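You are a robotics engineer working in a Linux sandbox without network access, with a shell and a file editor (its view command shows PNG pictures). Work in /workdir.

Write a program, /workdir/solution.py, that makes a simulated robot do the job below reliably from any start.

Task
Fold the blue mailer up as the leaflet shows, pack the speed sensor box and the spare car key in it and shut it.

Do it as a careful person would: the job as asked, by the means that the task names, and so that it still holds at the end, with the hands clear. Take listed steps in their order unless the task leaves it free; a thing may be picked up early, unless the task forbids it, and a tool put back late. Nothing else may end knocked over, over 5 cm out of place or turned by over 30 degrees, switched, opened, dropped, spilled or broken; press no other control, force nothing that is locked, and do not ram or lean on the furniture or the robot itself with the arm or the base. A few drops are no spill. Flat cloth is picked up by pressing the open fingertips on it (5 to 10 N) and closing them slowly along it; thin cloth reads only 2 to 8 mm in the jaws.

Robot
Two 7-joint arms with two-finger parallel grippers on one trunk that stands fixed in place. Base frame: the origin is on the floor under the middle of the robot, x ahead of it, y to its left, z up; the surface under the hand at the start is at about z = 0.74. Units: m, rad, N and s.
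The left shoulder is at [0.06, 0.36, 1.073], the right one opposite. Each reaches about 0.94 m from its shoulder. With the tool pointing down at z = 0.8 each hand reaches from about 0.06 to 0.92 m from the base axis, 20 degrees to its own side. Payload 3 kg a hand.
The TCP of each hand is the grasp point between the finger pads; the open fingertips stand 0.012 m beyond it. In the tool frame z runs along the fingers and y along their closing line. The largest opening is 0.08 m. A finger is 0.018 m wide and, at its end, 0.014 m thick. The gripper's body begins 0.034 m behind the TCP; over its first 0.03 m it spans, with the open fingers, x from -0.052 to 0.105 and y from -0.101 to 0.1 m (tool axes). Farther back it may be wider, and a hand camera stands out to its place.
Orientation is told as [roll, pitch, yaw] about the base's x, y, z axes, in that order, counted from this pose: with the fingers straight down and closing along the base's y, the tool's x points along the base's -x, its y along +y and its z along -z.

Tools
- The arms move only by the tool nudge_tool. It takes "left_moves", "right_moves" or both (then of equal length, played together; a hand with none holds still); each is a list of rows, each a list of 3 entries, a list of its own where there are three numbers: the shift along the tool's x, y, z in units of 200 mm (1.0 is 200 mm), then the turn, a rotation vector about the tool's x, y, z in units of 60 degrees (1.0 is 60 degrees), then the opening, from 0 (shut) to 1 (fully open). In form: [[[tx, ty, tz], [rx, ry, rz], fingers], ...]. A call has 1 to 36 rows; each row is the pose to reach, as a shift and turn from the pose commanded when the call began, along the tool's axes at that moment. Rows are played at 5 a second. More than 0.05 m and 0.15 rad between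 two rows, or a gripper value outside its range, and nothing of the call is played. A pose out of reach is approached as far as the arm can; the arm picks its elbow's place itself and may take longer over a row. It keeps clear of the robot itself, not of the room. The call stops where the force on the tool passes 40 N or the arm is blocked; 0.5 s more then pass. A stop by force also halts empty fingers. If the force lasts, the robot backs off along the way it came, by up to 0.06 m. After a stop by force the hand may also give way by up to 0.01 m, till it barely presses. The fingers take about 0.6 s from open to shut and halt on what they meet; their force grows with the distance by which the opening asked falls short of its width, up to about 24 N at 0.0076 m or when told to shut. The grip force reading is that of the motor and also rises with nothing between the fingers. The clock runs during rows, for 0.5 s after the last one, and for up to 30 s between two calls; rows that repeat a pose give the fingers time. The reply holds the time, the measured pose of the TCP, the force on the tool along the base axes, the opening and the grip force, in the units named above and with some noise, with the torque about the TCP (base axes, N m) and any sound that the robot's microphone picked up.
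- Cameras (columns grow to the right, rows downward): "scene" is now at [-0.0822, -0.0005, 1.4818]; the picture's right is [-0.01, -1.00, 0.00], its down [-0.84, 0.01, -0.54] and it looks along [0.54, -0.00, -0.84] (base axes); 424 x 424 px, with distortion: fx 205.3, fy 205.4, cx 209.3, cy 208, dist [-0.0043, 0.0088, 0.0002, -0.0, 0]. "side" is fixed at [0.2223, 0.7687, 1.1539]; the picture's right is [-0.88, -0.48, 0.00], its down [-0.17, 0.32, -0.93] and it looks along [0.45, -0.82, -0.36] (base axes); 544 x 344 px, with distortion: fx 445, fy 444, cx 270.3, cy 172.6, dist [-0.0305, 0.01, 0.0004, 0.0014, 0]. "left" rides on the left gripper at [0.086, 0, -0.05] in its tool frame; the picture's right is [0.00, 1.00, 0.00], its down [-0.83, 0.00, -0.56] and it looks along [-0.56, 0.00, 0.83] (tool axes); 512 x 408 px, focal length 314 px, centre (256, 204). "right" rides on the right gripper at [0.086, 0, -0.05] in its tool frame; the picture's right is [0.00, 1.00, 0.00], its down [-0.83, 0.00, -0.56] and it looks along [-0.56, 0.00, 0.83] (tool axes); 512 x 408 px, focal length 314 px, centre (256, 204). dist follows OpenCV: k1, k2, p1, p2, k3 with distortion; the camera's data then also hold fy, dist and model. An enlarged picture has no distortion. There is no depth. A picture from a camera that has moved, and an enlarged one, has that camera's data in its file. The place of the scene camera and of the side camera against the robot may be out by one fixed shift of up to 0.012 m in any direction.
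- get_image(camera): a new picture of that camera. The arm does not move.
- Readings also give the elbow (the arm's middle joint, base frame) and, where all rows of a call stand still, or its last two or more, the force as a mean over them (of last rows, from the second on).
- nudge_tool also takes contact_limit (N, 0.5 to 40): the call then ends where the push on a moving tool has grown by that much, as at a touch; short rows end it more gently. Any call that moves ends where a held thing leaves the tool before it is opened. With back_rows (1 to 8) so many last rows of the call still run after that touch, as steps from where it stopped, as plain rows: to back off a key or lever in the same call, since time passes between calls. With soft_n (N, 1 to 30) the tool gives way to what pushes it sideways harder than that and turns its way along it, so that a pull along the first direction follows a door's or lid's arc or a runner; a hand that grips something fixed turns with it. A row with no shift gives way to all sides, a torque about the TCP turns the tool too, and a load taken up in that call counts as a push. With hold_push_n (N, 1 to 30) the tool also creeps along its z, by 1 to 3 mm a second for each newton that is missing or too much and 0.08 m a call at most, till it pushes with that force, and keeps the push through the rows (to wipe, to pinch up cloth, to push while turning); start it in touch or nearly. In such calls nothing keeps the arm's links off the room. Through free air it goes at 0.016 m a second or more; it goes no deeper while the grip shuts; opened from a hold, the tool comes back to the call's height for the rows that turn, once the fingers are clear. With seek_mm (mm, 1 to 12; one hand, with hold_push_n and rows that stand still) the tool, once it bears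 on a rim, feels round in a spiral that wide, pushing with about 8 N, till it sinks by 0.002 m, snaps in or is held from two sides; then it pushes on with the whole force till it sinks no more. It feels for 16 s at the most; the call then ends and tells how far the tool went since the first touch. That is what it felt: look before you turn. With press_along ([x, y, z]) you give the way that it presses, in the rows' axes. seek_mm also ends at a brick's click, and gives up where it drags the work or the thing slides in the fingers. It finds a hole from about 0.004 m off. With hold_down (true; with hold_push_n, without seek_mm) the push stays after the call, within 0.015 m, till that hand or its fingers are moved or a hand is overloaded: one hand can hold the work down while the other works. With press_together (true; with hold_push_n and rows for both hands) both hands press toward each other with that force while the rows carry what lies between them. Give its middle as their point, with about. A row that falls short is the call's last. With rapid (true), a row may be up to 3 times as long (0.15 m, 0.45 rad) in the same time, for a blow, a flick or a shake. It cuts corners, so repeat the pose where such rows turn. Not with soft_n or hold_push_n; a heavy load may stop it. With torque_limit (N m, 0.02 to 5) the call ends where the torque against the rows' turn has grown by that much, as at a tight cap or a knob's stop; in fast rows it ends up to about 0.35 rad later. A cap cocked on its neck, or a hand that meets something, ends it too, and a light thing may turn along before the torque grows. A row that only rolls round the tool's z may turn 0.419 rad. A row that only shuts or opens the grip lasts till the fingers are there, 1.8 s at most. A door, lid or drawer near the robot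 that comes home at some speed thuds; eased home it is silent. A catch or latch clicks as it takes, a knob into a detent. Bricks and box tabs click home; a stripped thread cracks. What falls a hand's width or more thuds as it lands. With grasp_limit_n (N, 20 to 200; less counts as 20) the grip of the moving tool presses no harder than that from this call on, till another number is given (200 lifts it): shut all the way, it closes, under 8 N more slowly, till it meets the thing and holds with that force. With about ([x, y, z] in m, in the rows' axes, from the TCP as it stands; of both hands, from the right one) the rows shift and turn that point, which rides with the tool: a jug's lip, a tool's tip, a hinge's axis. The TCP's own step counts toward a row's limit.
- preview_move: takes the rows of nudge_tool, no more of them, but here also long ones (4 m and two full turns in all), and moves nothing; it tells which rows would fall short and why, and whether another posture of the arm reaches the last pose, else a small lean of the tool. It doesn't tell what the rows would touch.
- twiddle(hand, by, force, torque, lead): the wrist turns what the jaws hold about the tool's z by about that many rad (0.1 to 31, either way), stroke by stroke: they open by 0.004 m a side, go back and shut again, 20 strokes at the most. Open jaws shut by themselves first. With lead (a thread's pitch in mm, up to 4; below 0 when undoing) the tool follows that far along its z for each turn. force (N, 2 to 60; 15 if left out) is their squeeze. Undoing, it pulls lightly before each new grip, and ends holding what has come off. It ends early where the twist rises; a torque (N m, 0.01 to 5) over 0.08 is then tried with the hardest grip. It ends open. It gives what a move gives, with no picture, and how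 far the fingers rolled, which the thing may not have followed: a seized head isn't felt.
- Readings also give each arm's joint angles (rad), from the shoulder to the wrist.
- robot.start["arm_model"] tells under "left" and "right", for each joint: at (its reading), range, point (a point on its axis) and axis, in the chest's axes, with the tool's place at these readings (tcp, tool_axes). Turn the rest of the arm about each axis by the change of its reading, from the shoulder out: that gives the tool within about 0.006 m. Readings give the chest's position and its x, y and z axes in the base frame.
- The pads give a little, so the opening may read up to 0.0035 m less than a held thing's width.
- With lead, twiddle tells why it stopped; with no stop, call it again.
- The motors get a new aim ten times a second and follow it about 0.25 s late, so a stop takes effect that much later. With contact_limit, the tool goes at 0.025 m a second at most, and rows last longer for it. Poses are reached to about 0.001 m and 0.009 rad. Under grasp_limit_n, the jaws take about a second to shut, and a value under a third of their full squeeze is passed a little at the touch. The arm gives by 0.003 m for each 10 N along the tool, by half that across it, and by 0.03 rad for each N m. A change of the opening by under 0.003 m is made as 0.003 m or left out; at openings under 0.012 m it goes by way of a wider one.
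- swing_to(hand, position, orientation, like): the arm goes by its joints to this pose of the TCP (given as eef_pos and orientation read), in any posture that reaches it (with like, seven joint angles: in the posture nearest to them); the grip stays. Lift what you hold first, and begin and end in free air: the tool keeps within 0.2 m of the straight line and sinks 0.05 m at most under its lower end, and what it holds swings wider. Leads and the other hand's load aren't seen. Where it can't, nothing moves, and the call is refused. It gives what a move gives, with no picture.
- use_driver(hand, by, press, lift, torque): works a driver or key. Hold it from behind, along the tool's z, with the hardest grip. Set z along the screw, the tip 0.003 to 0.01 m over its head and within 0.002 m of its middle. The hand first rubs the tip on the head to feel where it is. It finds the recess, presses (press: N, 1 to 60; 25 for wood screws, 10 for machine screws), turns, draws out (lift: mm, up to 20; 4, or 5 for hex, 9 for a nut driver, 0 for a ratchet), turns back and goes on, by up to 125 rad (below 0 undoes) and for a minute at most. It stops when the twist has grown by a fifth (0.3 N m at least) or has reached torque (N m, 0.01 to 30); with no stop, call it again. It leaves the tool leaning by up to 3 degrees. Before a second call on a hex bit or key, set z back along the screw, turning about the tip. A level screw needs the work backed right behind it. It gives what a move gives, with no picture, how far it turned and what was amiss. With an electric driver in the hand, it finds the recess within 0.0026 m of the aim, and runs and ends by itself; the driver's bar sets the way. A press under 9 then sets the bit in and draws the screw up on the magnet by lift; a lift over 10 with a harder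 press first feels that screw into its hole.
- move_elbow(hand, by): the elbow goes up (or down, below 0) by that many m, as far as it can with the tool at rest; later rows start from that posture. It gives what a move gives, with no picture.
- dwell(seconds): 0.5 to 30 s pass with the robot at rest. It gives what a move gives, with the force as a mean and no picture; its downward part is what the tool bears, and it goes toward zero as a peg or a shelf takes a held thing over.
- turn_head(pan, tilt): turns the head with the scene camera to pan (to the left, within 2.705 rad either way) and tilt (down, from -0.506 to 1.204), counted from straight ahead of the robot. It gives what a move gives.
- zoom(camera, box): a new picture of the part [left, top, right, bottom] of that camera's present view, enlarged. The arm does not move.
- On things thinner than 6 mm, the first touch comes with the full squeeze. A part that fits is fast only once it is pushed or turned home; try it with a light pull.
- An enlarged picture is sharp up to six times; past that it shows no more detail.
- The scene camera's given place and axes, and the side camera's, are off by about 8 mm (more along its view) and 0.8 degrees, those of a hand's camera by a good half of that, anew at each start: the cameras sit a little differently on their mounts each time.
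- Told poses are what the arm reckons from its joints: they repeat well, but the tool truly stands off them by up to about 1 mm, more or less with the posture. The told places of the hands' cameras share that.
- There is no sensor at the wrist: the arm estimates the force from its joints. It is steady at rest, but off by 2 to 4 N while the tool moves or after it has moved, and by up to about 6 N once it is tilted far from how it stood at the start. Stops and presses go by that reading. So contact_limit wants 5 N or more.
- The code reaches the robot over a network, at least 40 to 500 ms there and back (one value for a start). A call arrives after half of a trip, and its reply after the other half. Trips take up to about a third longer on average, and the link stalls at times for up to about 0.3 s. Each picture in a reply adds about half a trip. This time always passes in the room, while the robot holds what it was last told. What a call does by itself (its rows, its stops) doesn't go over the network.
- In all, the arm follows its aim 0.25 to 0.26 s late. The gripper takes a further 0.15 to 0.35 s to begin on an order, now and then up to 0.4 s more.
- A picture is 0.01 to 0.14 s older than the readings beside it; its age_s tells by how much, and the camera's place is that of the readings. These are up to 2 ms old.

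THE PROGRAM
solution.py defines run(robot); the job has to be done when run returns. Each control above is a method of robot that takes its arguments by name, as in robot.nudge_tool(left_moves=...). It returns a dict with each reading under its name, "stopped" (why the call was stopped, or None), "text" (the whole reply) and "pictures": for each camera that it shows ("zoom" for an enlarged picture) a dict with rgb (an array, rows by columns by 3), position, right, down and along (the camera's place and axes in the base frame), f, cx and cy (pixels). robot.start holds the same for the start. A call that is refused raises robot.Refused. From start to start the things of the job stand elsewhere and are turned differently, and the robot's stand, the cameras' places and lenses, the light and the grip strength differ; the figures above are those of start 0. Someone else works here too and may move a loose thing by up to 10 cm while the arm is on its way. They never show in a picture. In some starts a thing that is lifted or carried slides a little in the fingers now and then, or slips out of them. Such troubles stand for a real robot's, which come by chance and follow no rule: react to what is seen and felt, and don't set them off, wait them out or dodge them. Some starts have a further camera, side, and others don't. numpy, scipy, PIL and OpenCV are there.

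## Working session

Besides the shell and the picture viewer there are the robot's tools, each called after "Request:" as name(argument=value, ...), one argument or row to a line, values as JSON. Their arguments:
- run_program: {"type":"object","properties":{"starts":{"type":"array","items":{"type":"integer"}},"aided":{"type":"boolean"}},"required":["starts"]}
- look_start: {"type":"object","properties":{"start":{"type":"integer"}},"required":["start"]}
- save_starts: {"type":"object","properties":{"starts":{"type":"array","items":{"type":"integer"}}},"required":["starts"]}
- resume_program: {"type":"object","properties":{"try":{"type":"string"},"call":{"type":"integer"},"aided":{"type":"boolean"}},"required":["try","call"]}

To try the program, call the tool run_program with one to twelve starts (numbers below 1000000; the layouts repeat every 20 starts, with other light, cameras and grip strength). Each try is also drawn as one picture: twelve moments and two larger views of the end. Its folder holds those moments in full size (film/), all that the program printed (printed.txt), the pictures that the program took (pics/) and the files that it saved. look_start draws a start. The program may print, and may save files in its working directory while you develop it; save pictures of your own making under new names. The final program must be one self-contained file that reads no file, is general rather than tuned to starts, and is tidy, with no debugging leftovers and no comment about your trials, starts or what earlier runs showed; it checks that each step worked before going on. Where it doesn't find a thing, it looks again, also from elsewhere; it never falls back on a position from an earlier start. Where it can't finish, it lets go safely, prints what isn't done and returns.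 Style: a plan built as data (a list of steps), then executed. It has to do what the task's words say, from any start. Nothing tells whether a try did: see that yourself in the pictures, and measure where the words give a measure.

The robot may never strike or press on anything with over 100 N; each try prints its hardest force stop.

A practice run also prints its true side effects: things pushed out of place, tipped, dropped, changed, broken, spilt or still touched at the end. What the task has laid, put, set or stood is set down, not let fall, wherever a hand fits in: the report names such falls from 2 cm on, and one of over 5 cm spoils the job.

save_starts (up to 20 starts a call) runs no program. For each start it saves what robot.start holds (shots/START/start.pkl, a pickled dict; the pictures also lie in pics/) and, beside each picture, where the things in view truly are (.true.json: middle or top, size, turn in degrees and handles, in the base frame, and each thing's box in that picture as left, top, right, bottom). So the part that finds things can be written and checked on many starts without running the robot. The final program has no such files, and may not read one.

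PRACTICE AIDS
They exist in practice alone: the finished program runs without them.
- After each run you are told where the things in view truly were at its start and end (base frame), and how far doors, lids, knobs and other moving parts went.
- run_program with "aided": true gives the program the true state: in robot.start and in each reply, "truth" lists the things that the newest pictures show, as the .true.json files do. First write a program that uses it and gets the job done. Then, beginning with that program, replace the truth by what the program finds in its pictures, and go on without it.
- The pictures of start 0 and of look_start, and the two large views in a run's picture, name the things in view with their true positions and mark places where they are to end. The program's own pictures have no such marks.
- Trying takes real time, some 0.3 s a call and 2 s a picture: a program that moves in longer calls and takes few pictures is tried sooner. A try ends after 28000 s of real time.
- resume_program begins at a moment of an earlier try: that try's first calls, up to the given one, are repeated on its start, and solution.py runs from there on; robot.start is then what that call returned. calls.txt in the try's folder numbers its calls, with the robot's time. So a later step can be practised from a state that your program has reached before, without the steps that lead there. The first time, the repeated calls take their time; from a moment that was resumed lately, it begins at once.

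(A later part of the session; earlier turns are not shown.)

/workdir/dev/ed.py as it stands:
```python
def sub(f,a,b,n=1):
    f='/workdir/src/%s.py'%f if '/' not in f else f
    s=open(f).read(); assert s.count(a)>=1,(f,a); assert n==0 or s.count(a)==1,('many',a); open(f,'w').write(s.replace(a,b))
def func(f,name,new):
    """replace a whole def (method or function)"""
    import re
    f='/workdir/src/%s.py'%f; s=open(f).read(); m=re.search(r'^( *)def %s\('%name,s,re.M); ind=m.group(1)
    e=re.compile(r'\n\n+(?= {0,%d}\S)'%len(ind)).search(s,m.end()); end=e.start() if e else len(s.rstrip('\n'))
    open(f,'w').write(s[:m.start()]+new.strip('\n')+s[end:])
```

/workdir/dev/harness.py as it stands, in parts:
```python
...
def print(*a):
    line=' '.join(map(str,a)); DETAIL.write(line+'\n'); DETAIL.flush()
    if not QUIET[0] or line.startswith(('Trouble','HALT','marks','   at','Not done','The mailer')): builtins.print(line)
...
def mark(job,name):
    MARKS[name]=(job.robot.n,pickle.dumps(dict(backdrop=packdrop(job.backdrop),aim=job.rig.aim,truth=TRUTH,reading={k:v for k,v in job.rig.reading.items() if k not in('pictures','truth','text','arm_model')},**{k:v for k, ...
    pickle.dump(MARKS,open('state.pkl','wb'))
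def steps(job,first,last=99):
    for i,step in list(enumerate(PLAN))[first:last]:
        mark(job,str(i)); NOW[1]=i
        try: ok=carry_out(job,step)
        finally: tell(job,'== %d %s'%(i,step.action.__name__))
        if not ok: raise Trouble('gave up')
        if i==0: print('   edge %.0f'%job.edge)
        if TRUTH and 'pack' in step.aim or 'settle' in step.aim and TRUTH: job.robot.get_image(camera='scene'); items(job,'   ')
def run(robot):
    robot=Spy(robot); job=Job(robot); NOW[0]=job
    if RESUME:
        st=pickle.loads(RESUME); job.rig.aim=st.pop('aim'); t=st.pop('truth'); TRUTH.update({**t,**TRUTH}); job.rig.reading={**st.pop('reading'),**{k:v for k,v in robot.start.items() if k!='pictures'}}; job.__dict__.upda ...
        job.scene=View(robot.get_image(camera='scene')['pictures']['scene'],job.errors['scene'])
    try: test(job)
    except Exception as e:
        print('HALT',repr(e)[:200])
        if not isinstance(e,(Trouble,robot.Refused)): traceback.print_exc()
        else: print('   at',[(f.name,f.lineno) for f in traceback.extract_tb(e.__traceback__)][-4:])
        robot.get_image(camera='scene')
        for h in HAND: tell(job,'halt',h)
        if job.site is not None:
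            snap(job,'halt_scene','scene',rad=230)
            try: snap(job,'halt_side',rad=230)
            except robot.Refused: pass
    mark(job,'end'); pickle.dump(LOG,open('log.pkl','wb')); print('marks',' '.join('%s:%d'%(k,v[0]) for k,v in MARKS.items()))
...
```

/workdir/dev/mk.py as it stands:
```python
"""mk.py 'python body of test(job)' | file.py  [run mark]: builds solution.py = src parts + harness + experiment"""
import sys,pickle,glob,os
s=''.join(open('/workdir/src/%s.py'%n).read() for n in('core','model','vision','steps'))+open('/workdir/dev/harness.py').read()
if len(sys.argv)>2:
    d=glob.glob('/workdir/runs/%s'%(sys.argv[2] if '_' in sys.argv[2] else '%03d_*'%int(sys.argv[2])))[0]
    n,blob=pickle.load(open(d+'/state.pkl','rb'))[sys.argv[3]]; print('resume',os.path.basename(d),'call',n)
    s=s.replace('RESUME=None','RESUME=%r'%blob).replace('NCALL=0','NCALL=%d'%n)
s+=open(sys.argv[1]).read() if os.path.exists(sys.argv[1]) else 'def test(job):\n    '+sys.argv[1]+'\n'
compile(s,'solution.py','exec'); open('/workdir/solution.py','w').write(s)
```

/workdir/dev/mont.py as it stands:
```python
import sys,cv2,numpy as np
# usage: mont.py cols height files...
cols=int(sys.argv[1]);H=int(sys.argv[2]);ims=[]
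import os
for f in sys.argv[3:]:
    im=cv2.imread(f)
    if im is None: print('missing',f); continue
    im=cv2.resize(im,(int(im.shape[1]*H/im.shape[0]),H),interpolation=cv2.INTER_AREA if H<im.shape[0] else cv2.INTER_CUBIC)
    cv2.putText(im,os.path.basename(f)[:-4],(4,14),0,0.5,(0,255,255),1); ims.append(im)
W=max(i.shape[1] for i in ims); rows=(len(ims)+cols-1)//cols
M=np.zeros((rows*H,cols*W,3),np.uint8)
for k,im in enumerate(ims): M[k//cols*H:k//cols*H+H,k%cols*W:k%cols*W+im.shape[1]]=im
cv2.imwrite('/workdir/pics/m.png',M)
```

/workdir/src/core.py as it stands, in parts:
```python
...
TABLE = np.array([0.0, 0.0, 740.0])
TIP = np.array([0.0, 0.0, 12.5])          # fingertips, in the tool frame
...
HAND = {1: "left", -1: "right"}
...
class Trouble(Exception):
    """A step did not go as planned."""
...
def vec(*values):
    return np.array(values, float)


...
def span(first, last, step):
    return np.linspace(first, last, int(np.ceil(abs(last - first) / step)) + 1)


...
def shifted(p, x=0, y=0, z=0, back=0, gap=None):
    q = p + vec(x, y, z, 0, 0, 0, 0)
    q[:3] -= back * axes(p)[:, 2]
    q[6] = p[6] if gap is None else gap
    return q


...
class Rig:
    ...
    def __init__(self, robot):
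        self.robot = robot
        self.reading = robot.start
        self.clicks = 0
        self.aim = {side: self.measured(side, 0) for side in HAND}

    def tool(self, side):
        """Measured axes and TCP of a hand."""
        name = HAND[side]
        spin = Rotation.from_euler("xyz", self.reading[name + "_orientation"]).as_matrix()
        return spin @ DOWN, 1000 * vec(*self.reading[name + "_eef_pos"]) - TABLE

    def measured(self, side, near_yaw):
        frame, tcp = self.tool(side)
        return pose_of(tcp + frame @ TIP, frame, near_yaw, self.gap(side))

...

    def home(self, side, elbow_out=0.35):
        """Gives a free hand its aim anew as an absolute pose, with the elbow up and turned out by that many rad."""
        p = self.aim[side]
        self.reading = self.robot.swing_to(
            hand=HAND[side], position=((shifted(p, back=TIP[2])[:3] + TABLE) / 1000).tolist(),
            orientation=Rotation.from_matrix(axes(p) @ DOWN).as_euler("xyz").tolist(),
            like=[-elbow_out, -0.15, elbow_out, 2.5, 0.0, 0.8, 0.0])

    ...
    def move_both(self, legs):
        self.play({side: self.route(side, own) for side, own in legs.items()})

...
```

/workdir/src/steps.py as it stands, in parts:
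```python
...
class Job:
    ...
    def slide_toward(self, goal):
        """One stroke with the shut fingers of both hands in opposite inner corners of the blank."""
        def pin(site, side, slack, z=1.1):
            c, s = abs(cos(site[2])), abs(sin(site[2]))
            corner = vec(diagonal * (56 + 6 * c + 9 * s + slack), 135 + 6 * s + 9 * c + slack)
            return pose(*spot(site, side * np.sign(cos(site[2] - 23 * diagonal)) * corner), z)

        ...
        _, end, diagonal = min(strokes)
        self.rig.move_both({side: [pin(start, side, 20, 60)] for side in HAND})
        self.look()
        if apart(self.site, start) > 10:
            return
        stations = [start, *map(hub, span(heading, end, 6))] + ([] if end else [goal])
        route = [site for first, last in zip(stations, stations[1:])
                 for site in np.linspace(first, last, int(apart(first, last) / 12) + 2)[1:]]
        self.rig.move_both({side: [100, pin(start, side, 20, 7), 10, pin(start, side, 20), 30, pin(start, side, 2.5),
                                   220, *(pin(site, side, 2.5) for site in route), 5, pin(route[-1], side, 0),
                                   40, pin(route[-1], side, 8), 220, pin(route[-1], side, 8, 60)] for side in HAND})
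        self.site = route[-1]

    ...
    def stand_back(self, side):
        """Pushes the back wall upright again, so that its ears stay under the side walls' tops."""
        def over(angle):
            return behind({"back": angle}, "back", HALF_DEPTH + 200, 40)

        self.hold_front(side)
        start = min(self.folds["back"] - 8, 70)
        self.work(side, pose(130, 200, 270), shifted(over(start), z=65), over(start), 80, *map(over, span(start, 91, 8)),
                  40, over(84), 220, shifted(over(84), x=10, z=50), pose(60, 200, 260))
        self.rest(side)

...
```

Request:
resume_program(
  try="077_start10",
  call=52,
  aided=true,
)

```text
start 10: the program ran to its end; ended at 201 s after 90 calls; force stops 1, the hardest at 72 N; side effects: pp mailer left front ear is still touched; pp mailer right back ear is still touched; pp mailer right side is still touched; picture: runs/078_start10/film.png
truly, at the start (base frame, m): blue mailer middle [0.612, -0.11, 0.741], turned -116.0 degrees; speed sensor box middle [0.668, 0.247, 0.75], turned -13.0 degrees; blue mailer inside top [0.615, -0.112, 0.743], turned -116.0 degrees; spare car key middle [0.71, -0.388, 0.748], turned -113.0 degrees; blue mailer left front ear middle [0.587, 0.022, 0.741], turned to -0.0 degrees (shut 90.0, open 0.0); blue mailer front wall middle [0.539, -0.074, 0.741], turned to 0.0 degrees (shut 90.0, open 0.0); blue mailer left outer wall middle [0.664, -0.004, 0.741], turned to -0.0 degrees (shut 90.0, open 0.0); blue mailer left wall top middle [0.679, 0.027, 0.741], turned to -0.0 degrees (shut 90.0, open 0.0); blue mailer left inner wall middle [0.694, 0.056, 0.741], turned to -0.0 degrees (shut 90.0, open 0.0); blue mailer right inner wall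 middle [0.53, -0.277, 0.741], turned to -0.0 degrees (shut 90.0, open 0.0); blue mailer right wall top middle [0.544, -0.248, 0.741], turned to -0.0 degrees (shut 90.0, open 0.0); blue mailer right front ear middle [0.492, -0.171, 0.741], turned to -0.0 degrees (shut 90.0, open 0.0); blue mailer right outer wall middle [0.559, -0.217, 0.741], turned to -0.0 degrees (shut 90.0, open 0.0); blue mailer left back ear middle [0.732, -0.05, 0.741], turned to 0.0 degrees (shut 90.0, open 0.0); blue mailer right back ear middle [0.637, -0.242, 0.741], turned to 0.0 degrees (shut 90.0, open 0.0); blue mailer back wall middle [0.686, -0.147, 0.741], turned to -0.0 degrees (shut 90.0, open 0.0)
truly, at the end (base frame, m): blue mailer middle [0.562, -0.011, 0.742], turned -113.0 degrees; speed sensor box middle [0.673, 0.44, 0.75], turned 0.0 degrees; blue mailer inside top [0.566, -0.012, 0.743], turned -113.0 degrees; spare car key middle [0.556, -0.443, 0.748], turned -90.0 degrees; blue mailer left front ear middle [0.529, 0.119, 0.742], turned to 1.7 degrees (shut 90.0, open 0.0); blue mailer right back ear middle [0.595, -0.141, 0.742], turned to 0.1 degrees (shut 90.0, open 0.0); blue mailer right wall top middle [0.503, -0.152, 0.742], turned to 0.0 degrees (shut 90.0, open 0.0); blue mailer right outer wall middle [0.516, -0.121, 0.742], turned to 0.0 degrees (shut 90.0, open 0.0); blue mailer left wall top middle [0.621, 0.13, 0.742], turned to 0.0 degrees (shut 90.0, open 0.0); blue mailer right inner wall middle [0.49, -0.182, 0.742], turned to 0.0 degrees (shut 90.0, open 0.0); blue mailer left outer wall middle [0.608, 0.099, 0.742], turned to 0.0 degrees (shut 90.0, open 0.0); blue mailer left inner wall middle [0.633, 0.161, 0.742], turned to 0.0 degrees (shut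 90.0, open 0.0); blue mailer right lid wing middle [0.674, -0.165, 0.742], turned to 0.0 degrees (shut 90.0, open 0.0); blue mailer front wall middle [0.486, 0.021, 0.742], turned to 0.0 degrees (shut 90.0, open 0.0); blue mailer back wall middle [0.638, -0.042, 0.741], turned to -0.0 degrees (shut 90.0, open 0.0); blue mailer right front ear middle [0.446, -0.079, 0.742], turned to 0.0 degrees (shut 90.0, open 0.0)
truly, parts that move: blue mailer left front ear turns from 90 (shut) to 0 (open) degrees: -0 at the start, -0 to 1.8 on the way, 1.7 at the end; blue mailer front wall turns from 90 (shut) to 0 (open) degrees: 0 at the start, 0 to 0 on the way, 0 at the end; blue mailer left outer wall turns from 90 (shut) to 0 (open) degrees: -0 at the start, -0 to -0 on the way, 0 at the end; blue mailer left wall top turns from 90 (shut) to 0 (open) degrees: -0 at the start, -0 to -0 on the way, 0 at the end; blue mailer left inner wall turns from 90 (shut) to 0 (open) degrees: -0 at the start, -0 to -0 on the way, 0 at the end; blue mailer right inner wall turns from 90 (shut) to 0 (open) degrees: -0 at the start, -0 to -0 on the way, 0 at the end; blue mailer right wall top turns from 90 (shut) to 0 (open) degrees: -0 at the start, -0 to -0 on the way, 0 at the end; blue mailer right front ear turns from 90 (shut) to 0 (open) degrees: -0 at the start, -0 to -0 on the way, 0 at the end
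-1 640 -330  | 1: z1.30 F2.9 | 0: z1.30 F5.9 | -1: z1.30 F5.9 | -2: z1.30 F8.2
-1 700 -330  | 1: z1.30 F2.2 | 0: z1.30 F5.3 | -1: z1.30 F7.4 | -2: z1.30 F9.4
-1 540 -330  | 1: z3.60 F8.1 | 0: z3.40 F10.9 | -1: z3.40 F11.4 | -2: z3.20 F13.6
1 500 120  | 1: z0.90 F1.0 | 0: z-0.10 F0.7 | -1: z-0.20 F3.4 | -2: z-0.20 F6.2
1 600 140  | 1: z1.10 F2.1 | 0: z0.30 F2.2 | -1: z-0.10 F3.9 | -2: z-0.20 F6.7
1 700 130  | 1: z1.50 F-0.3 | 0: z-0.10 F-1.5 | -1: z-0.20 F1.4 | -2: z-0.20 F3.9
   fit mis 0.002 err [ 1.5 -0.1 -0.4] 
   fit mis 0.002 err [ 1.7 -0.  -0.4] 
0 [611.  76.] z4.8 F[-0.  0.  0.] [ 616. -296.] z4.6 F[-0.  1. -1.]
4 [614.  67.] z0.8 F[0. 1. 0.] [ 613. -287.] z1.3 F[-0.  1. -1.]
8 [613.  63.] z1.4 F[-1.  0. -1.] [ 603. -263.] z1.4 F[ 1. -2. -0.]
12 [592. 103.] z1.5 F[ 1.  0. -1.] [ 582. -223.] z1.3 F[ 1. -4.  1.]
16 [571. 143.] z1.3 F[ 1.  1. -1.] [ 561. -183.] z1.3 F[ 2. -6.  3.]
   [137] stopped: stopped in row 4 (right hand): the force on the tool passed its limit at 72 N (the readings are from after the stop); the commanded pose is now the me
20 [550. 154.] z1.7 F[-1.  3. -0.] [ 565. -173.] z1.8 F[-0. -1.  0.]
HALT Trouble('stopped in row 4 (right hand): the force on the tool passed its limit at 72 N (the readings are from after the stop); the commanded pose is now the measured one')
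   at [('slide_toward', 951), ('move_both', 205), ('p', 1487), ('play', 192)]
halt t200 n138  | 562 -10 -23 | j1 -0.0 0.0 | lag [0. 0. 0.] F [-1.  3. -0.] gap 0.0
halt t200 n138  | 562 -10 -23 | j1 -0.0 0.0 | lag [0. 0. 0.] F [-0. -1.  0.] gap 0.2
marks end:142
```

```bash
cd /workdir; python3 - <<'E'
exec(open('/workdir/dev/ed.py').read())
sub('core','''        self.clicks = 0
''','''        self.clicks = 0
        self.table = {side: TABLE.copy() for side in HAND}      # as each arm reckons it
''')
sub('core','''1000 * vec(*self.reading[name + "_eef_pos"]) - TABLE
''','''1000 * vec(*self.reading[name + "_eef_pos"]) - self.table[side]
''')
sub('core','''position=((shifted(p, back=TIP[2])[:3] + TABLE) / 1000).tolist(),''','''position=((shifted(p, back=TIP[2])[:3] + self.table[side]) / 1000).tolist(),''')
sub('core','''    def home(self, side, elbow_out=0.35):''','''    def level(self, side):
        """Counts the heights of a hand from where it now rests on the table."""
        height = self.measured(side, 0)[2]
        if abs(height) > 2.6:
            raise Trouble("the fingers are not on the table")
        self.table[side][2] += height
        self.aim[side] = shifted(self.aim[side], z=-height)

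    def home(self, side, elbow_out=0.35):''')
sub('steps','def pin(site, side, slack, z=1.1):','def pin(site, side, slack, z=1.2):')
sub('steps','''        self.rig.move_both({side: [100, pin(start, side, 20, 7), 10, pin(start, side, 20), 30, pin(start, side, 2.5),
''','''        self.rig.move_both({side: [100, pin(start, side, 20, 8), 10, pin(start, side, 20, 3), 4, pin(start, side, 20, -2)] for side in HAND})
        for side in HAND:
            self.rig.level(side)
        self.rig.move_both({side: [10, pin(start, side, 20), pin(start, side, 20), 30, pin(start, side, 2.5),
''')
sub('steps','span(start, 91, 8)','span(start, 92, 8)')
p='/workdir/dev/harness.py'; s=open(p).read()
s=s.replace("aim=job.rig.aim,truth","table=job.rig.table,aim=job.rig.aim,truth").replace("job.rig.aim=st.pop('aim');","job.rig.aim=st.pop('aim'); job.rig.table=st.pop('table',job.rig.table);")
s=s.replace("        if i==0: print('   edge %.0f'%job.edge)","        if i==0: print('   edge %.0f'%job.edge)\n        if i==3: print('   edge level %.1f %.1f'%tuple(t[2]-740 for t in job.rig.table.values()))")
open(p,'w').write(s)
E
python3 dev/mk.py 'QUIET[0]=True; steps(job,0,20)'
```

```text
(no output)
```

Request:
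run_program(
  starts=[10,13,15,17,18],
  aided=true,
)

```text
start 10: the program ran to its end; ended at 735 s after 322 calls; force stops 0; side effects: speed sensor box was let fall 4 cm into its place; picture: runs/079_start10/film.png
truly, at the start (base frame, m): blue mailer middle [0.612, -0.11, 0.741], turned -116.0 degrees; speed sensor box middle [0.668, 0.247, 0.75], turned -13.0 degrees; blue mailer inside top [0.615, -0.112, 0.743], turned -116.0 degrees; spare car key middle [0.71, -0.388, 0.748], turned -113.0 degrees; blue mailer left front ear middle [0.587, 0.022, 0.741], turned to -0.0 degrees (shut 90.0, open 0.0); blue mailer front wall middle [0.539, -0.074, 0.741], turned to 0.0 degrees (shut 90.0, open 0.0); blue mailer left outer wall middle [0.664, -0.004, 0.741], turned to -0.0 degrees (shut 90.0, open 0.0); blue mailer left wall top middle [0.679, 0.027, 0.741], turned to -0.0 degrees (shut 90.0, open 0.0); blue mailer left inner wall middle [0.694, 0.056, 0.741], turned to -0.0 degrees (shut 90.0, open 0.0); blue mailer right inner wall middle [0.53, -0.277, 0.741], turned to -0.0 degrees (shut 90.0, open 0.0); blue mailer right wall top middle [0.544, -0.248, 0.741], turned to -0.0 degrees (shut 90.0, open 0.0); blue mailer right front ear middle [0.492, -0.171, 0.741], turned to -0.0 degrees (shut 90.0, open 0.0); blue mailer right outer wall middle [0.559, -0.217, 0.741], turned to -0.0 degrees (shut 90.0, open 0.0); blue mailer left back ear middle [0.732, -0.05, 0.741], turned to 0.0 degrees (shut 90.0, open 0.0); blue mailer right back ear middle [0.637, -0.242, 0.741], turned to 0.0 degrees (shut 90.0, open 0.0); blue mailer back wall middle [0.686, -0.147, 0.741], turned to -0.0 degrees (shut 90.0, open 0.0)
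truly, at the end (base frame, m): blue mailer middle [0.605, -0.001, 0.741], turned -89.0 degrees; speed sensor box middle [0.632, -0.012, 0.753], turned -90.0 degrees; blue mailer inside top [0.609, -0.001, 0.743], turned -89.0 degrees; spare car key middle [0.58, -0.002, 0.751], turned -90.0 degrees; blue mailer right wall top middle [0.606, -0.086, 0.803], turned to 85.4 degrees (shut 90.0, open 0.0); blue mailer left wall top middle [0.604, 0.084, 0.803], turned to 83.8 degrees (shut 90.0, open 0.0); blue mailer right outer wall middle [0.606, -0.089, 0.772], turned to 89.6 degrees (shut 90.0, open 0.0); blue mailer left outer wall middle [0.604, 0.088, 0.772], turned to 89.6 degrees (shut 90.0, open 0.0); blue mailer right front ear middle [0.576, -0.086, 0.771], turned to 89.4 degrees (shut 90.0, open 0.0); blue mailer left front ear middle [0.574, 0.084, 0.771], turned to 89.4 degrees (shut 90.0, open 0.0); blue mailer right inner wall middle [0.606, -0.082, 0.773], turned to 93.9 degrees (shut 90.0, open 0.0); blue mailer left inner wall middle [0.604, 0.081, 0.774], turned to 95.5 degrees (shut 90.0, open 0.0); blue mailer right lid wing middle [0.607, -0.076, 0.778], turned to 95.5 degrees (shut 90.0, open 0.0); blue mailer left lid wing middle [0.605, 0.075, 0.778], turned to 93.8 degrees (shut 90.0, open 0.0); blue mailer right back ear middle [0.634, -0.086, 0.77], turned to 89.5 degrees (shut 90.0, open 0.0); blue mailer left back ear middle [0.632, 0.085, 0.77], turned to 89.5 degrees (shut 90.0, open 0.0)
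truly, parts that move: blue mailer left front ear turns from 90 (shut) to 0 (open) degrees: -0 at the start, -0.1 to 158.7 on the way, 89.4 at the end; blue mailer front wall turns from 90 (shut) to 0 (open) degrees: 0 at the start, -2.5 to 134.1 on the way, 89.3 at the end; blue mailer left outer wall turns from 90 (shut) to 0 (open) degrees: -0 at the start, -0 to 90.1 on the way, 89.6 at the end; blue mailer left wall top turns from 90 (shut) to 0 (open) degrees: -0 at the start, -0 to 98.6 on the way, 83.8 at the end; blue mailer left inner wall turns from 90 (shut) to 0 (open) degrees: -0 at the start, -0 to 100.7 on the way, 95.5 at the end; blue mailer right inner wall turns from 90 (shut) to 0 (open) degrees: -0 at the start, -0 to 100.8 on the way, 93.9 at the end; blue mailer right wall top turns from 90 (shut) to 0 (open) degrees: -0 at the start, -0.2 to 96.4 on the way, 85.4 at the end; blue mailer right front ear turns from 90 (shut) to 0 (open) degrees: -0 at the start, -0.1 to 161.5 on the way, 89.4 at the end
marks 0:0 1:18 2:35 3:52 4:74 5:90 6:106 7:119 8:127 9:136 10:153 11:157 12:174 13:199 14:229 15:246 16:271 17:282 18:296 19:302 end:322

start 13: the program ran to its end; ended at 235 s after 171 calls; force stops 4, the hardest at 53 N; side effects: none; picture: runs/079_start13/film.png
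truly, at the start (base frame, m): blue mailer middle [0.565, 0.118, 0.741], turned -58.0 degrees; speed sensor box middle [0.69, 0.396, 0.75], turned 127.0 degrees; blue mailer inside top [0.568, 0.121, 0.743], turned -58.0 degrees; spare car key middle [0.61, -0.276, 0.748], turned 0.0 degrees; blue mailer right front ear middle [0.553, -0.015, 0.741], turned to -0.0 degrees (shut 90.0, open 0.0); blue mailer right inner wall middle [0.663, -0.039, 0.741], turned to -0.0 degrees (shut 90.0, open 0.0); blue mailer right wall top middle [0.646, -0.011, 0.741], turned to -0.0 degrees (shut 90.0, open 0.0); blue mailer right outer wall middle [0.628, 0.017, 0.741], turned to -0.0 degrees (shut 90.0, open 0.0); blue mailer front wall middle [0.495, 0.075, 0.741], turned to 0.0 degrees (shut 90.0, open 0.0); blue mailer right back ear middle [0.69, 0.07, 0.741], turned to 0.0 degrees (shut 90.0, open 0.0); blue mailer back wall middle [0.635, 0.162, 0.741], turned to -0.0 degrees (shut 90.0, open 0.0)
truly, at the end (base frame, m): blue mailer middle [0.565, 0.118, 0.741], turned -58.0 degrees; speed sensor box middle [0.625, 0.44, 0.75], turned 180.0 degrees; blue mailer inside top [0.568, 0.121, 0.743], turned -58.0 degrees; spare car key middle [0.505, -0.443, 0.748], turned 90.0 degrees; blue mailer left inner wall middle [0.467, 0.276, 0.741], turned to -0.0 degrees (shut 90.0, open 0.0); blue mailer left wall top middle [0.484, 0.248, 0.741], turned to -0.0 degrees (shut 90.0, open 0.0); blue mailer left back ear middle [0.577, 0.252, 0.741], turned to 0.0 degrees (shut 90.0, open 0.0); blue mailer left outer wall middle [0.502, 0.22, 0.741], turned to -0.0 degrees (shut 90.0, open 0.0); blue mailer left lid wing middle [0.651, 0.288, 0.741], turned to 0.0 degrees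 (shut 90.0, open 0.0); blue mailer left front ear middle [0.44, 0.167, 0.741], turned to -0.0 degrees (shut 90.0, open 0.0); blue mailer back wall middle [0.635, 0.162, 0.741], turned to -0.0 degrees (shut 90.0, open 0.0); blue mailer lid middle [0.703, 0.204, 0.741], turned to -0.0 degrees (shut 90.0, open 0.0); blue mailer tuck flap middle [0.768, 0.245, 0.741], turned to -0.0 degrees (shut 90.0, open 0.0); blue mailer front wall middle [0.495, 0.075, 0.741], turned to 0.0 degrees (shut 90.0, open 0.0); blue mailer right back ear middle [0.69, 0.07, 0.741], turned to 0.0 degrees (shut 90.0, open 0.0); blue mailer right lid wing middle [0.755, 0.12, 0.741], turned to 0.0 degrees (shut 90.0, open 0.0)
truly, parts that move: blue mailer right front ear turns from 90 (shut) to 0 (open) degrees: -0 at the start, -0 to -0 on the way, -0 at the end; blue mailer right inner wall turns from 90 (shut) to 0 (open) degrees: -0 at the start, -0 to -0 on the way, -0 at the end; blue mailer right wall top turns from 90 (shut) to 0 (open) degrees: -0 at the start, -0 to -0 on the way, -0 at the end; blue mailer right outer wall turns from 90 (shut) to 0 (open) degrees: -0 at the start, -0 to -0 on the way, -0 at the end; blue mailer front wall turns from 90 (shut) to 0 (open) degrees: 0 at the start, 0 to 0 on the way, 0 at the end; blue mailer right back ear turns from 90 (shut) to 0 (open) degrees: 0 at the start, 0 to 0 on the way, 0 at the end; blue mailer back wall turns from 90 (shut) to 0 (open) degrees: -0 at the start, -0 to -0 on the way, -0 at the end; blue mailer left inner wall turns from 90 (shut) to 0 (open) degrees: -0 at the start, -0 to -0 on the way, -0 at the end
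Trouble at 'lay the spare car key aside': it found no way there; nothing moved
Trouble at 'slide the blank to the table's edge': stopped in row 7 (left hand): the force on the tool passed its limit at 53 N (the readings are from after the stop); the commanded pose is now the measured one
Trouble at 'slide the blank to the table's edge': stopped in row 7 (left hand): the force on the tool passed its limit at 50 N (the readings are from after the stop); the commanded pose is now the measured one
Trouble at 'slide the blank to the table's edge': stopped in row 7 (left hand): the force on the tool passed its limit at 52 N (the readings are from after the stop); the commanded pose is now the measured one
Trouble at 'slide the blank to the table's edge': stopped in row 7 (left hand): the force on the tool passed its limit at 50 N (the readings are from after the stop); the commanded pose is now the measured one
HALT Trouble('gave up')
   at [('run', 1427), ('test', 1487), ('steps', 1418)]
marks 0:0 1:18 2:35 3:70 end:170

start 15: the program ran to its end; ended at 732 s after 341 calls; force stops 0; side effects: speed sensor box was let fall 3 cm into its place; picture: runs/079_start15/film.png
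truly, at the start (base frame, m): blue mailer middle [0.587, -0.152, 0.741], turned -117.0 degrees; speed sensor box middle [0.568, 0.156, 0.75], turned -147.0 degrees; blue mailer inside top [0.591, -0.154, 0.743], turned -117.0 degrees; spare car key middle [0.542, -0.442, 0.748], turned -51.0 degrees; blue mailer left front ear middle [0.565, -0.019, 0.741], turned to -0.0 degrees (shut 90.0, open 0.0); blue mailer left inner wall middle [0.672, 0.013, 0.741], turned to -0.0 degrees (shut 90.0, open 0.0); blue mailer left wall top middle [0.657, -0.016, 0.741], turned to -0.0 degrees (shut 90.0, open 0.0); blue mailer left outer wall middle [0.642, -0.046, 0.741], turned to -0.0 degrees (shut 90.0, open 0.0); blue mailer right inner wall middle [0.502, -0.317, 0.741], turned to -0.0 degrees (shut 90.0, open 0.0); blue mailer right wall top middle [0.517, -0.288, 0.741], turned to -0.0 degrees (shut 90.0, open 0.0); blue mailer front wall middle [0.515, -0.114, 0.741], turned to 0.0 degrees (shut 90.0, open 0.0); blue mailer right back ear middle [0.61, -0.284, 0.741], turned to 0.0 degrees (shut 90.0, open 0.0); blue mailer right outer wall middle [0.533, -0.258, 0.741], turned to -0.0 degrees (shut 90.0, open 0.0); blue mailer right lid wing middle [0.686, -0.315, 0.741], turned to 0.0 degrees (shut 90.0, open 0.0); blue mailer left back ear middle [0.708, -0.093, 0.741], turned to 0.0 degrees (shut 90.0, open 0.0); blue mailer right front ear middle [0.466, -0.211, 0.741], turned to -0.0 degrees (shut 90.0, open 0.0)
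truly, at the end (base frame, m): blue mailer middle [0.598, 0.004, 0.741], turned -87.0 degrees; speed sensor box middle [0.627, -0.002, 0.753], turned 92.0 degrees; blue mailer inside top [0.602, 0.004, 0.743], turned -87.0 degrees; spare car key middle [0.571, 0.003, 0.751], turned 92.0 degrees; blue mailer left wall top middle [0.594, 0.089, 0.803], turned to 83.4 degrees (shut 90.0, open 0.0); blue mailer right wall top middle [0.602, -0.081, 0.803], turned to 82.1 degrees (shut 90.0, open 0.0); blue mailer left outer wall middle [0.594, 0.092, 0.772], turned to 89.6 degrees (shut 90.0, open 0.0); blue mailer left front ear middle [0.565, 0.087, 0.771], turned to 89.4 degrees (shut 90.0, open 0.0); blue mailer left inner wall middle [0.595, 0.085, 0.774], turned to 95.9 degrees (shut 90.0, open 0.0); blue mailer left lid wing middle [0.596, 0.08, 0.778], turned to 92.7 degrees (shut 90.0, open 0.0); blue mailer right outer wall middle [0.602, -0.085, 0.772], turned to 89.6 degrees (shut 90.0, open 0.0); blue mailer right front ear middle [0.573, -0.083, 0.771], turned to 89.4 degrees (shut 90.0, open 0.0); blue mailer right inner wall middle [0.602, -0.078, 0.774], turned to 97.1 degrees (shut 90.0, open 0.0); blue mailer right lid wing middle [0.603, -0.071, 0.778], turned to 94.9 degrees (shut 90.0, open 0.0); blue mailer right back ear middle [0.63, -0.08, 0.77], turned to 89.5 degrees (shut 90.0, open 0.0); blue mailer lid middle [0.598, 0.004, 0.8], turned to 91.5 degrees (shut 90.0, open 0.0)
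truly, parts that move: blue mailer left front ear turns from 90 (shut) to 0 (open) degrees: -0 at the start, -0 to 159.8 on the way, 89.4 at the end; blue mailer left inner wall turns from 90 (shut) to 0 (open) degrees: -0 at the start, -0 to 103.7 on the way, 95.9 at the end; blue mailer left wall top turns from 90 (shut) to 0 (open) degrees: -0 at the start, -0 to 99.2 on the way, 83.4 at the end; blue mailer left outer wall turns from 90 (shut) to 0 (open) degrees: -0 at the start, -0 to 90.4 on the way, 89.6 at the end; blue mailer right inner wall turns from 90 (shut) to 0 (open) degrees: -0 at the start, -0 to 107.7 on the way, 97.1 at the end; blue mailer right wall top turns from 90 (shut) to 0 (open) degrees: -0 at the start, -0.2 to 98.7 on the way, 82.1 at the end; blue mailer front wall turns from 90 (shut) to 0 (open) degrees: 0 at the start, -2.4 to 133.8 on the way, 89.3 at the end; blue mailer right back ear turns from 90 (shut) to 0 (open) degrees: 0 at the start, -33.5 to 151.3 on the way, 89.5 at the end
Trouble at 'lay the spare car key aside': stopped in row 13 (right hand): the held thing left the tool; the commanded pose is now the measured one
marks 0:0 1:18 2:35 3:80 4:93 5:109 6:125 7:138 8:146 9:155 10:172 11:176 12:193 13:218 14:248 15:265 16:290 17:301 18:315 19:321 end:341

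start 17: the program ran to its end; ended at 733 s after 311 calls; force stops 0; side effects: speed sensor box was let fall 3 cm into its place; picture: runs/079_start17/film.png
truly, at the start (base frame, m): blue mailer middle [0.588, 0.063, 0.741], turned -89.0 degrees; speed sensor box middle [0.503, 0.408, 0.75], turned 7.0 degrees; blue mailer inside top [0.592, 0.063, 0.743], turned -89.0 degrees; spare car key middle [0.597, -0.227, 0.748], turned -106.0 degrees; blue mailer right inner wall middle [0.59, -0.123, 0.741], turned to -0.0 degrees (shut 90.0, open 0.0); blue mailer right wall top middle [0.589, -0.09, 0.741], turned to -0.0 degrees (shut 90.0, open 0.0); blue mailer right outer wall middle [0.589, -0.056, 0.741], turned to -0.0 degrees (shut 90.0, open 0.0); blue mailer right front ear middle [0.508, -0.046, 0.741], turned to -0.0 degrees (shut 90.0, open 0.0); blue mailer right back ear middle [0.669, -0.044, 0.741], turned to 0.0 degrees (shut 90.0, open 0.0); blue mailer left inner wall middle [0.585, 0.248, 0.741], turned to -0.0 degrees (shut 90.0, open 0.0); blue mailer front wall middle [0.506, 0.062, 0.741], turned to 0.0 degrees (shut 90.0, open 0.0); blue mailer left wall top middle [0.586, 0.215, 0.741], turned to -0.0 degrees (shut 90.0, open 0.0); blue mailer right lid wing middle [0.751, -0.035, 0.741], turned to 0.0 degrees (shut 90.0, open 0.0); blue mailer back wall middle [0.67, 0.064, 0.741], turned to -0.0 degrees (shut 90.0, open 0.0); blue mailer left outer wall middle [0.586, 0.182, 0.741], turned to -0.0 degrees (shut 90.0, open 0.0); blue mailer left front ear middle [0.506, 0.169, 0.741], turned to -0.0 degrees (shut 90.0, open 0.0)
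truly, at the end (base frame, m): blue mailer middle [0.59, 0.001, 0.741], turned -87.0 degrees; speed sensor box middle [0.62, -0.008, 0.753], turned -87.0 degrees; blue mailer inside top [0.594, 0.001, 0.743], turned -87.0 degrees; spare car key middle [0.564, -0.001, 0.751], turned -87.0 degrees; blue mailer left wall top middle [0.586, 0.086, 0.803], turned to 80.7 degrees (shut 90.0, open 0.0); blue mailer right wall top middle [0.595, -0.084, 0.803], turned to 82.7 degrees (shut 90.0, open 0.0); blue mailer left front ear middle [0.557, 0.085, 0.771], turned to 89.5 degrees (shut 90.0, open 0.0); blue mailer left outer wall middle [0.586, 0.089, 0.772], turned to 89.6 degrees (shut 90.0, open 0.0); blue mailer right front ear middle [0.565, -0.086, 0.771], turned to 89.4 degrees (shut 90.0, open 0.0); blue mailer right outer wall middle [0.595, -0.087, 0.772], turned to 89.6 degrees (shut 90.0, open 0.0); blue mailer left inner wall middle [0.587, 0.082, 0.774], turned to 98.5 degrees (shut 90.0, open 0.0); blue mailer left lid wing middle [0.588, 0.077, 0.778], turned to 93.6 degrees (shut 90.0, open 0.0); blue mailer right inner wall middle [0.594, -0.08, 0.774], turned to 96.5 degrees (shut 90.0, open 0.0); blue mailer left back ear middle [0.615, 0.087, 0.77], turned to 89.5 degrees (shut 90.0, open 0.0); blue mailer right lid wing middle [0.595, -0.074, 0.778], turned to 94.3 degrees (shut 90.0, open 0.0); blue mailer right back ear middle [0.623, -0.083, 0.77], turned to 89.5 degrees (shut 90.0, open 0.0)
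truly, parts that move: blue mailer right inner wall turns from 90 (shut) to 0 (open) degrees: -0 at the start, -0 to 97.1 on the way, 96.5 at the end; blue mailer right wall top turns from 90 (shut) to 0 (open) degrees: -0 at the start, -0.3 to 97.9 on the way, 82.7 at the end; blue mailer right outer wall turns from 90 (shut) to 0 (open) degrees: -0 at the start, -0 to 89.6 on the way, 89.6 at the end; blue mailer right front ear turns from 90 (shut) to 0 (open) degrees: -0 at the start, -0.1 to 162 on the way, 89.4 at the end; blue mailer right back ear turns from 90 (shut) to 0 (open) degrees: 0 at the start, -37.3 to 149.6 on the way, 89.5 at the end; blue mailer left inner wall turns from 90 (shut) to 0 (open) degrees: -0 at the start, -0 to 108.3 on the way, 98.5 at the end; blue mailer front wall turns from 90 (shut) to 0 (open) degrees: 0 at the start, -2.5 to 134.1 on the way, 89.3 at the end; blue mailer left wall top turns from 90 (shut) to 0 (open) degrees: -0 at the start, -0 to 98.6 on the way, 80.7 at the end
marks 0:0 1:18 2:35 3:52 4:64 5:80 6:96 7:109 8:117 9:126 10:143 11:147 12:162 13:188 14:218 15:235 16:260 17:271 18:285 19:291 end:311

start 18: the program ran to its end; ended at 836 s after 343 calls; force stops 0; side effects: speed sensor box was let fall 3 cm into its place; picture: runs/079_start18/film.png
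truly, at the start (base frame, m): blue mailer middle [0.56, -0.096, 0.741], turned -95.0 degrees; speed sensor box middle [0.507, 0.266, 0.75], turned 135.0 degrees; blue mailer inside top [0.564, -0.096, 0.743], turned -95.0 degrees; spare car key middle [0.65, -0.37, 0.748], turned -165.0 degrees; blue mailer left inner wall middle [0.576, 0.089, 0.741], turned to -0.0 degrees (shut 90.0, open 0.0); blue mailer left wall top middle [0.574, 0.056, 0.741], turned to -0.0 degrees (shut 90.0, open 0.0); blue mailer left outer wall middle [0.571, 0.023, 0.741], turned to -0.0 degrees (shut 90.0, open 0.0); blue mailer left front ear middle [0.489, 0.018, 0.741], turned to -0.0 degrees (shut 90.0, open 0.0); blue mailer left back ear middle [0.65, 0.004, 0.741], turned to 0.0 degrees (shut 90.0, open 0.0); blue mailer right inner wall middle [0.544, -0.281, 0.741], turned to -0.0 degrees (shut 90.0, open 0.0); blue mailer front wall middle [0.479, -0.089, 0.741], turned to 0.0 degrees (shut 90.0, open 0.0); blue mailer right wall top middle [0.547, -0.248, 0.741], turned to -0.0 degrees (shut 90.0, open 0.0); blue mailer left lid wing middle [0.731, -0.011, 0.741], turned to 0.0 degrees (shut 90.0, open 0.0); blue mailer right outer wall middle [0.55, -0.214, 0.741], turned to -0.0 degrees (shut 90.0, open 0.0); blue mailer right back ear middle [0.631, -0.21, 0.741], turned to 0.0 degrees (shut 90.0, open 0.0); blue mailer back wall middle [0.642, -0.103, 0.741], turned to -0.0 degrees (shut 90.0, open 0.0)
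truly, at the end (base frame, m): blue mailer middle [0.601, 0.0, 0.741], turned -91.0 degrees; speed sensor box middle [0.629, -0.012, 0.753], turned 89.0 degrees; blue mailer inside top [0.605, 0.0, 0.743], turned -91.0 degrees; spare car key middle [0.576, -0.001, 0.751], turned -91.0 degrees; blue mailer right wall top middle [0.6, -0.086, 0.803], turned to 85.8 degrees (shut 90.0, open 0.0); blue mailer left wall top middle [0.602, 0.085, 0.803], turned to 80.6 degrees (shut 90.0, open 0.0); blue mailer right front ear middle [0.57, -0.085, 0.771], turned to 89.4 degrees (shut 90.0, open 0.0); blue mailer right outer wall middle [0.6, -0.089, 0.772], turned to 89.6 degrees (shut 90.0, open 0.0); blue mailer left outer wall middle [0.602, 0.088, 0.772], turned to 89.6 degrees (shut 90.0, open 0.0); blue mailer right inner wall middle [0.6, -0.082, 0.773], turned to 93.5 degrees (shut 90.0, open 0.0); blue mailer left inner wall middle [0.601, 0.081, 0.774], turned to 98.6 degrees (shut 90.0, open 0.0); blue mailer right lid wing middle [0.601, -0.076, 0.778], turned to 94.7 degrees (shut 90.0, open 0.0); blue mailer left lid wing middle [0.603, 0.075, 0.778], turned to 92.9 degrees (shut 90.0, open 0.0); blue mailer right back ear middle [0.628, -0.086, 0.77], turned to 89.5 degrees (shut 90.0, open 0.0); blue mailer lid middle [0.601, 0.0, 0.8], turned to 91.5 degrees (shut 90.0, open 0.0); blue mailer front wall middle [0.549, 0.0, 0.772], turned to 89.3 degrees (shut 90.0, open 0.0)
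truly, parts that move: blue mailer left inner wall turns from 90 (shut) to 0 (open) degrees: -0 at the start, -0 to 108.6 on the way, 98.6 at the end; blue mailer left wall top turns from 90 (shut) to 0 (open) degrees: -0 at the start, -0 to 98.7 on the way, 80.6 at the end; blue mailer left outer wall turns from 90 (shut) to 0 (open) degrees: -0 at the start, -0 to 89.9 on the way, 89.6 at the end; blue mailer left front ear turns from 90 (shut) to 0 (open) degrees: -0 at the start, -0 to 159.5 on the way, 89.5 at the end; blue mailer left back ear turns from 90 (shut) to 0 (open) degrees: 0 at the start, -34.9 to 151.2 on the way, 89.5 at the end; blue mailer right inner wall turns from 90 (shut) to 0 (open) degrees: -0 at the start, -0 to 107.8 on the way, 93.5 at the end; blue mailer front wall turns from 90 (shut) to 0 (open) degrees: 0 at the start, -2.6 to 133.3 on the way, 89.3 at the end; blue mailer right wall top turns from 90 (shut) to 0 (open) degrees: -0 at the start, -0.3 to 97.6 on the way, 85.8 at the end
Trouble at 'pack the spare car key': the spare car key slides in the fingers
marks 0:0 1:18 2:35 3:52 4:64 5:80 6:96 7:109 8:117 9:126 10:143 11:147 12:163 13:188 14:218 15:235 16:292 17:303 18:317 19:323 end:343
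```

```bash
cd /workdir; cp -r src keep/src_079; python3 dev/rep.py 079 | cut -c1-330; sed -n '/== 1 /,$p' runs/079_start13/detail.txt | cut -c1-150 | head -24; sed -n '48,54p;72,80p' runs/079_start13/calls.txt | tr '\n' ';'; python3 dev/mont.py 3 330 runs/079_start13/w[12]_scene.png runs/079_start13/w2_side.png
```

```text
## 079_start10
 clear 5:9pc 17:9pc  force 
 grip 1:21/38.7 2:21/35.6 7:21/2.9 11:22/2.9 13:21/38.5 15:21/67.5
  {edge 465} {mis 0.175 err [-27.1 -37.7  25.5]} 3[ @516 -10 -1] {edge level -0.3 1.3} 4[back 41] 5[front 78 back 41] 6[front 78 back 87 bearL -14 bearR -14 @514 -10 -3] 10[front 88 back 87 fearL 93 bearL 88 fearR 94 bearR 86] 12[] 18[flap 61 wingL 94 wingR 96] 19[lid 92 flap 88 wingL 94 wingR 96 @605 -1 1]
## 079_start13
 clear   force 
 grip 1:19/38.9 2:20/35.5
  {edge 416} 3[ @565 118 32]
## 079_start15
 clear 5:11pc 12:26cc 16:28cc 17:9pc  force 5:28 6:26
 grip 1:19/38.8 2:20/35.4 7:21/3.1 11:21/3.1 13:19/39.1 15:20/67.3
  {edge 465} 3[ @514 -10 -1] {edge level -0.4 0.2} 4[back 41] 5[front 78 back 40] 6[front 78 back 87 bearL -14 bearR -14 @511 -8 -1] 10[front 88 back 87 fearL 92 bearL 88 fearR 94 bearR 88] 12[] 18[flap 61 wingL 93 wingR 95] 19[lid 92 flap 88 wingL 93 wingR 95 @598 4 3]
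## 079_start17
 clear 5:10pc 17:10pc  force 5:27 6:25
 grip 1:20/38.8 2:21/35.3 7:22/2.8 11:22/2.8 13:20/38.8 15:21/67.5
  {edge 414} 3[ @465 -10 -1] {edge level 0.2 -0.2} 4[back 42] 5[front 78 back 41] 6[front 77 back 88 bearL -16 bearR -16 @462 -11 -4] 10[front 88 back 87 fearL 93 bearL 89 fearR 94 bearR 87] 12[] 18[flap 60 wingL 94 wingR 94] 19[lid 92 flap 88 wingL 94 wingR 94 @590 1 3]
## 079_start18
 clear 5:9pc 17:8pc  force 5:28 6:28
 grip 1:19/38.9 2:19/35.5 7:20/3.0 11:20/3.0 13:19/38.9 15:20/67.7
  {edge 414} 3[ @465 -11 -1] {edge level 0.0 -0.3} 4[back 41] 5[front 78 back 40] 6[front 78 back 88 bearL -16 bearR -16 @461 -10 -1] 10[front 88 back 88 fearL 93 bearL 88 fearR 94 bearR 86] 12[] 18[flap 62 wingL 93 wingR 95] 19[lid 92 flap 88 wingL 93 wingR 95 @601 0 -1]
== 1 put_aside t64 n35  | 565 118 32 | j1 -0.2 -2.6
   item spare err [ 6.1 -1.3 -1.7]
Trouble at 'lay the spare car key aside': it found no way there; nothing moved
   trouble t66 n38  | 565 118 32 | j1 -0.2 -1.7 | lag [-0.6 -0.2  0. ] F [ 1. -1. -1.] gap 40.1
   trouble t66 n38  | 565 118 32 | j1 -0.2 -1.7 | lag [ 0.1 -0.4  0.5] F [-2.  0. -0.] gap 40.1
   fit mis 0.002 err [ 1.1 -0.1  0.3] 
   item spare err [ 6.2 -1.4 -1.1]
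   item spare err [ 3.4 -1.5  1. ]
   pick 0.012
   item spare err [1.8 2.  0.6]
== 2 put_aside t109 n70  | 565 118 32 | j1 -0.3 -0.3
   fit mis 0.002 err [ 1.1 -0.1  0.3] 
   fit mis 0.003 err [1.5 0.1 0.1] 
   [78] stopped: stopped in row 7 (left hand): the force on the tool passed its limit at 53 N (the readings are from after the stop); the commanded po
Trouble at 'slide the blank to the table's edge': stopped in row 7 (left hand): the force on the tool passed its limit at 53 N (the readings are from 
   trouble t121 n79  | 565 118 32 | j1 0.1 0.4 | lag [0. 0. 0.] F [-4. -1.  4.] gap 0.0
   trouble t121 n79  | 565 118 32 | j1 0.1 0.4 | lag [0. 0. 0.] F [-1. -1. -0.] gap 0.0
   fit mis 0.002 err [ 1.  -0.   0.3] 
   fit mis 0.002 err [ 1.1 -0.1  0.3] 
   fit mis 0.003 err [1.3 0.2 0.1] 
   [102] stopped: stopped in row 7 (left hand): the force on the tool passed its limit at 50 N (the readings are from after the stop); the commanded p
Trouble at 'slide the blank to the table's edge': stopped in row 7 (left hand): the force on the tool passed its limit at 50 N (the readings are from 
   trouble t153 n103  | 565 118 32 | j1 0.1 0.4 | lag [0. 0. 0.] F [-4. -0.  3.] gap 0.0
   trouble t153 n103  | 565 118 32 | j1 0.1 0.4 | lag [0. 0. 0.] F [-1.  0. -1.] gap 0.0
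48 76.5 s nudge_tool;49 78.2 s nudge_tool;50 79.5 s nudge_tool;51 80.6 s nudge_tool;52 84.1 s swing_to;53 84.3 s zoom;54 84.9 s zoom;72 110.6 s swing_to;73 111.6 s swing_to;74 111.8 s zoom;75 115.0 s nudge_tool;76 115.2 s zoom;77 118.8 s nudge_tool;78 120.8 s nudge_tool;79 121.1 s get_image;80 121.4 s get_image;
```

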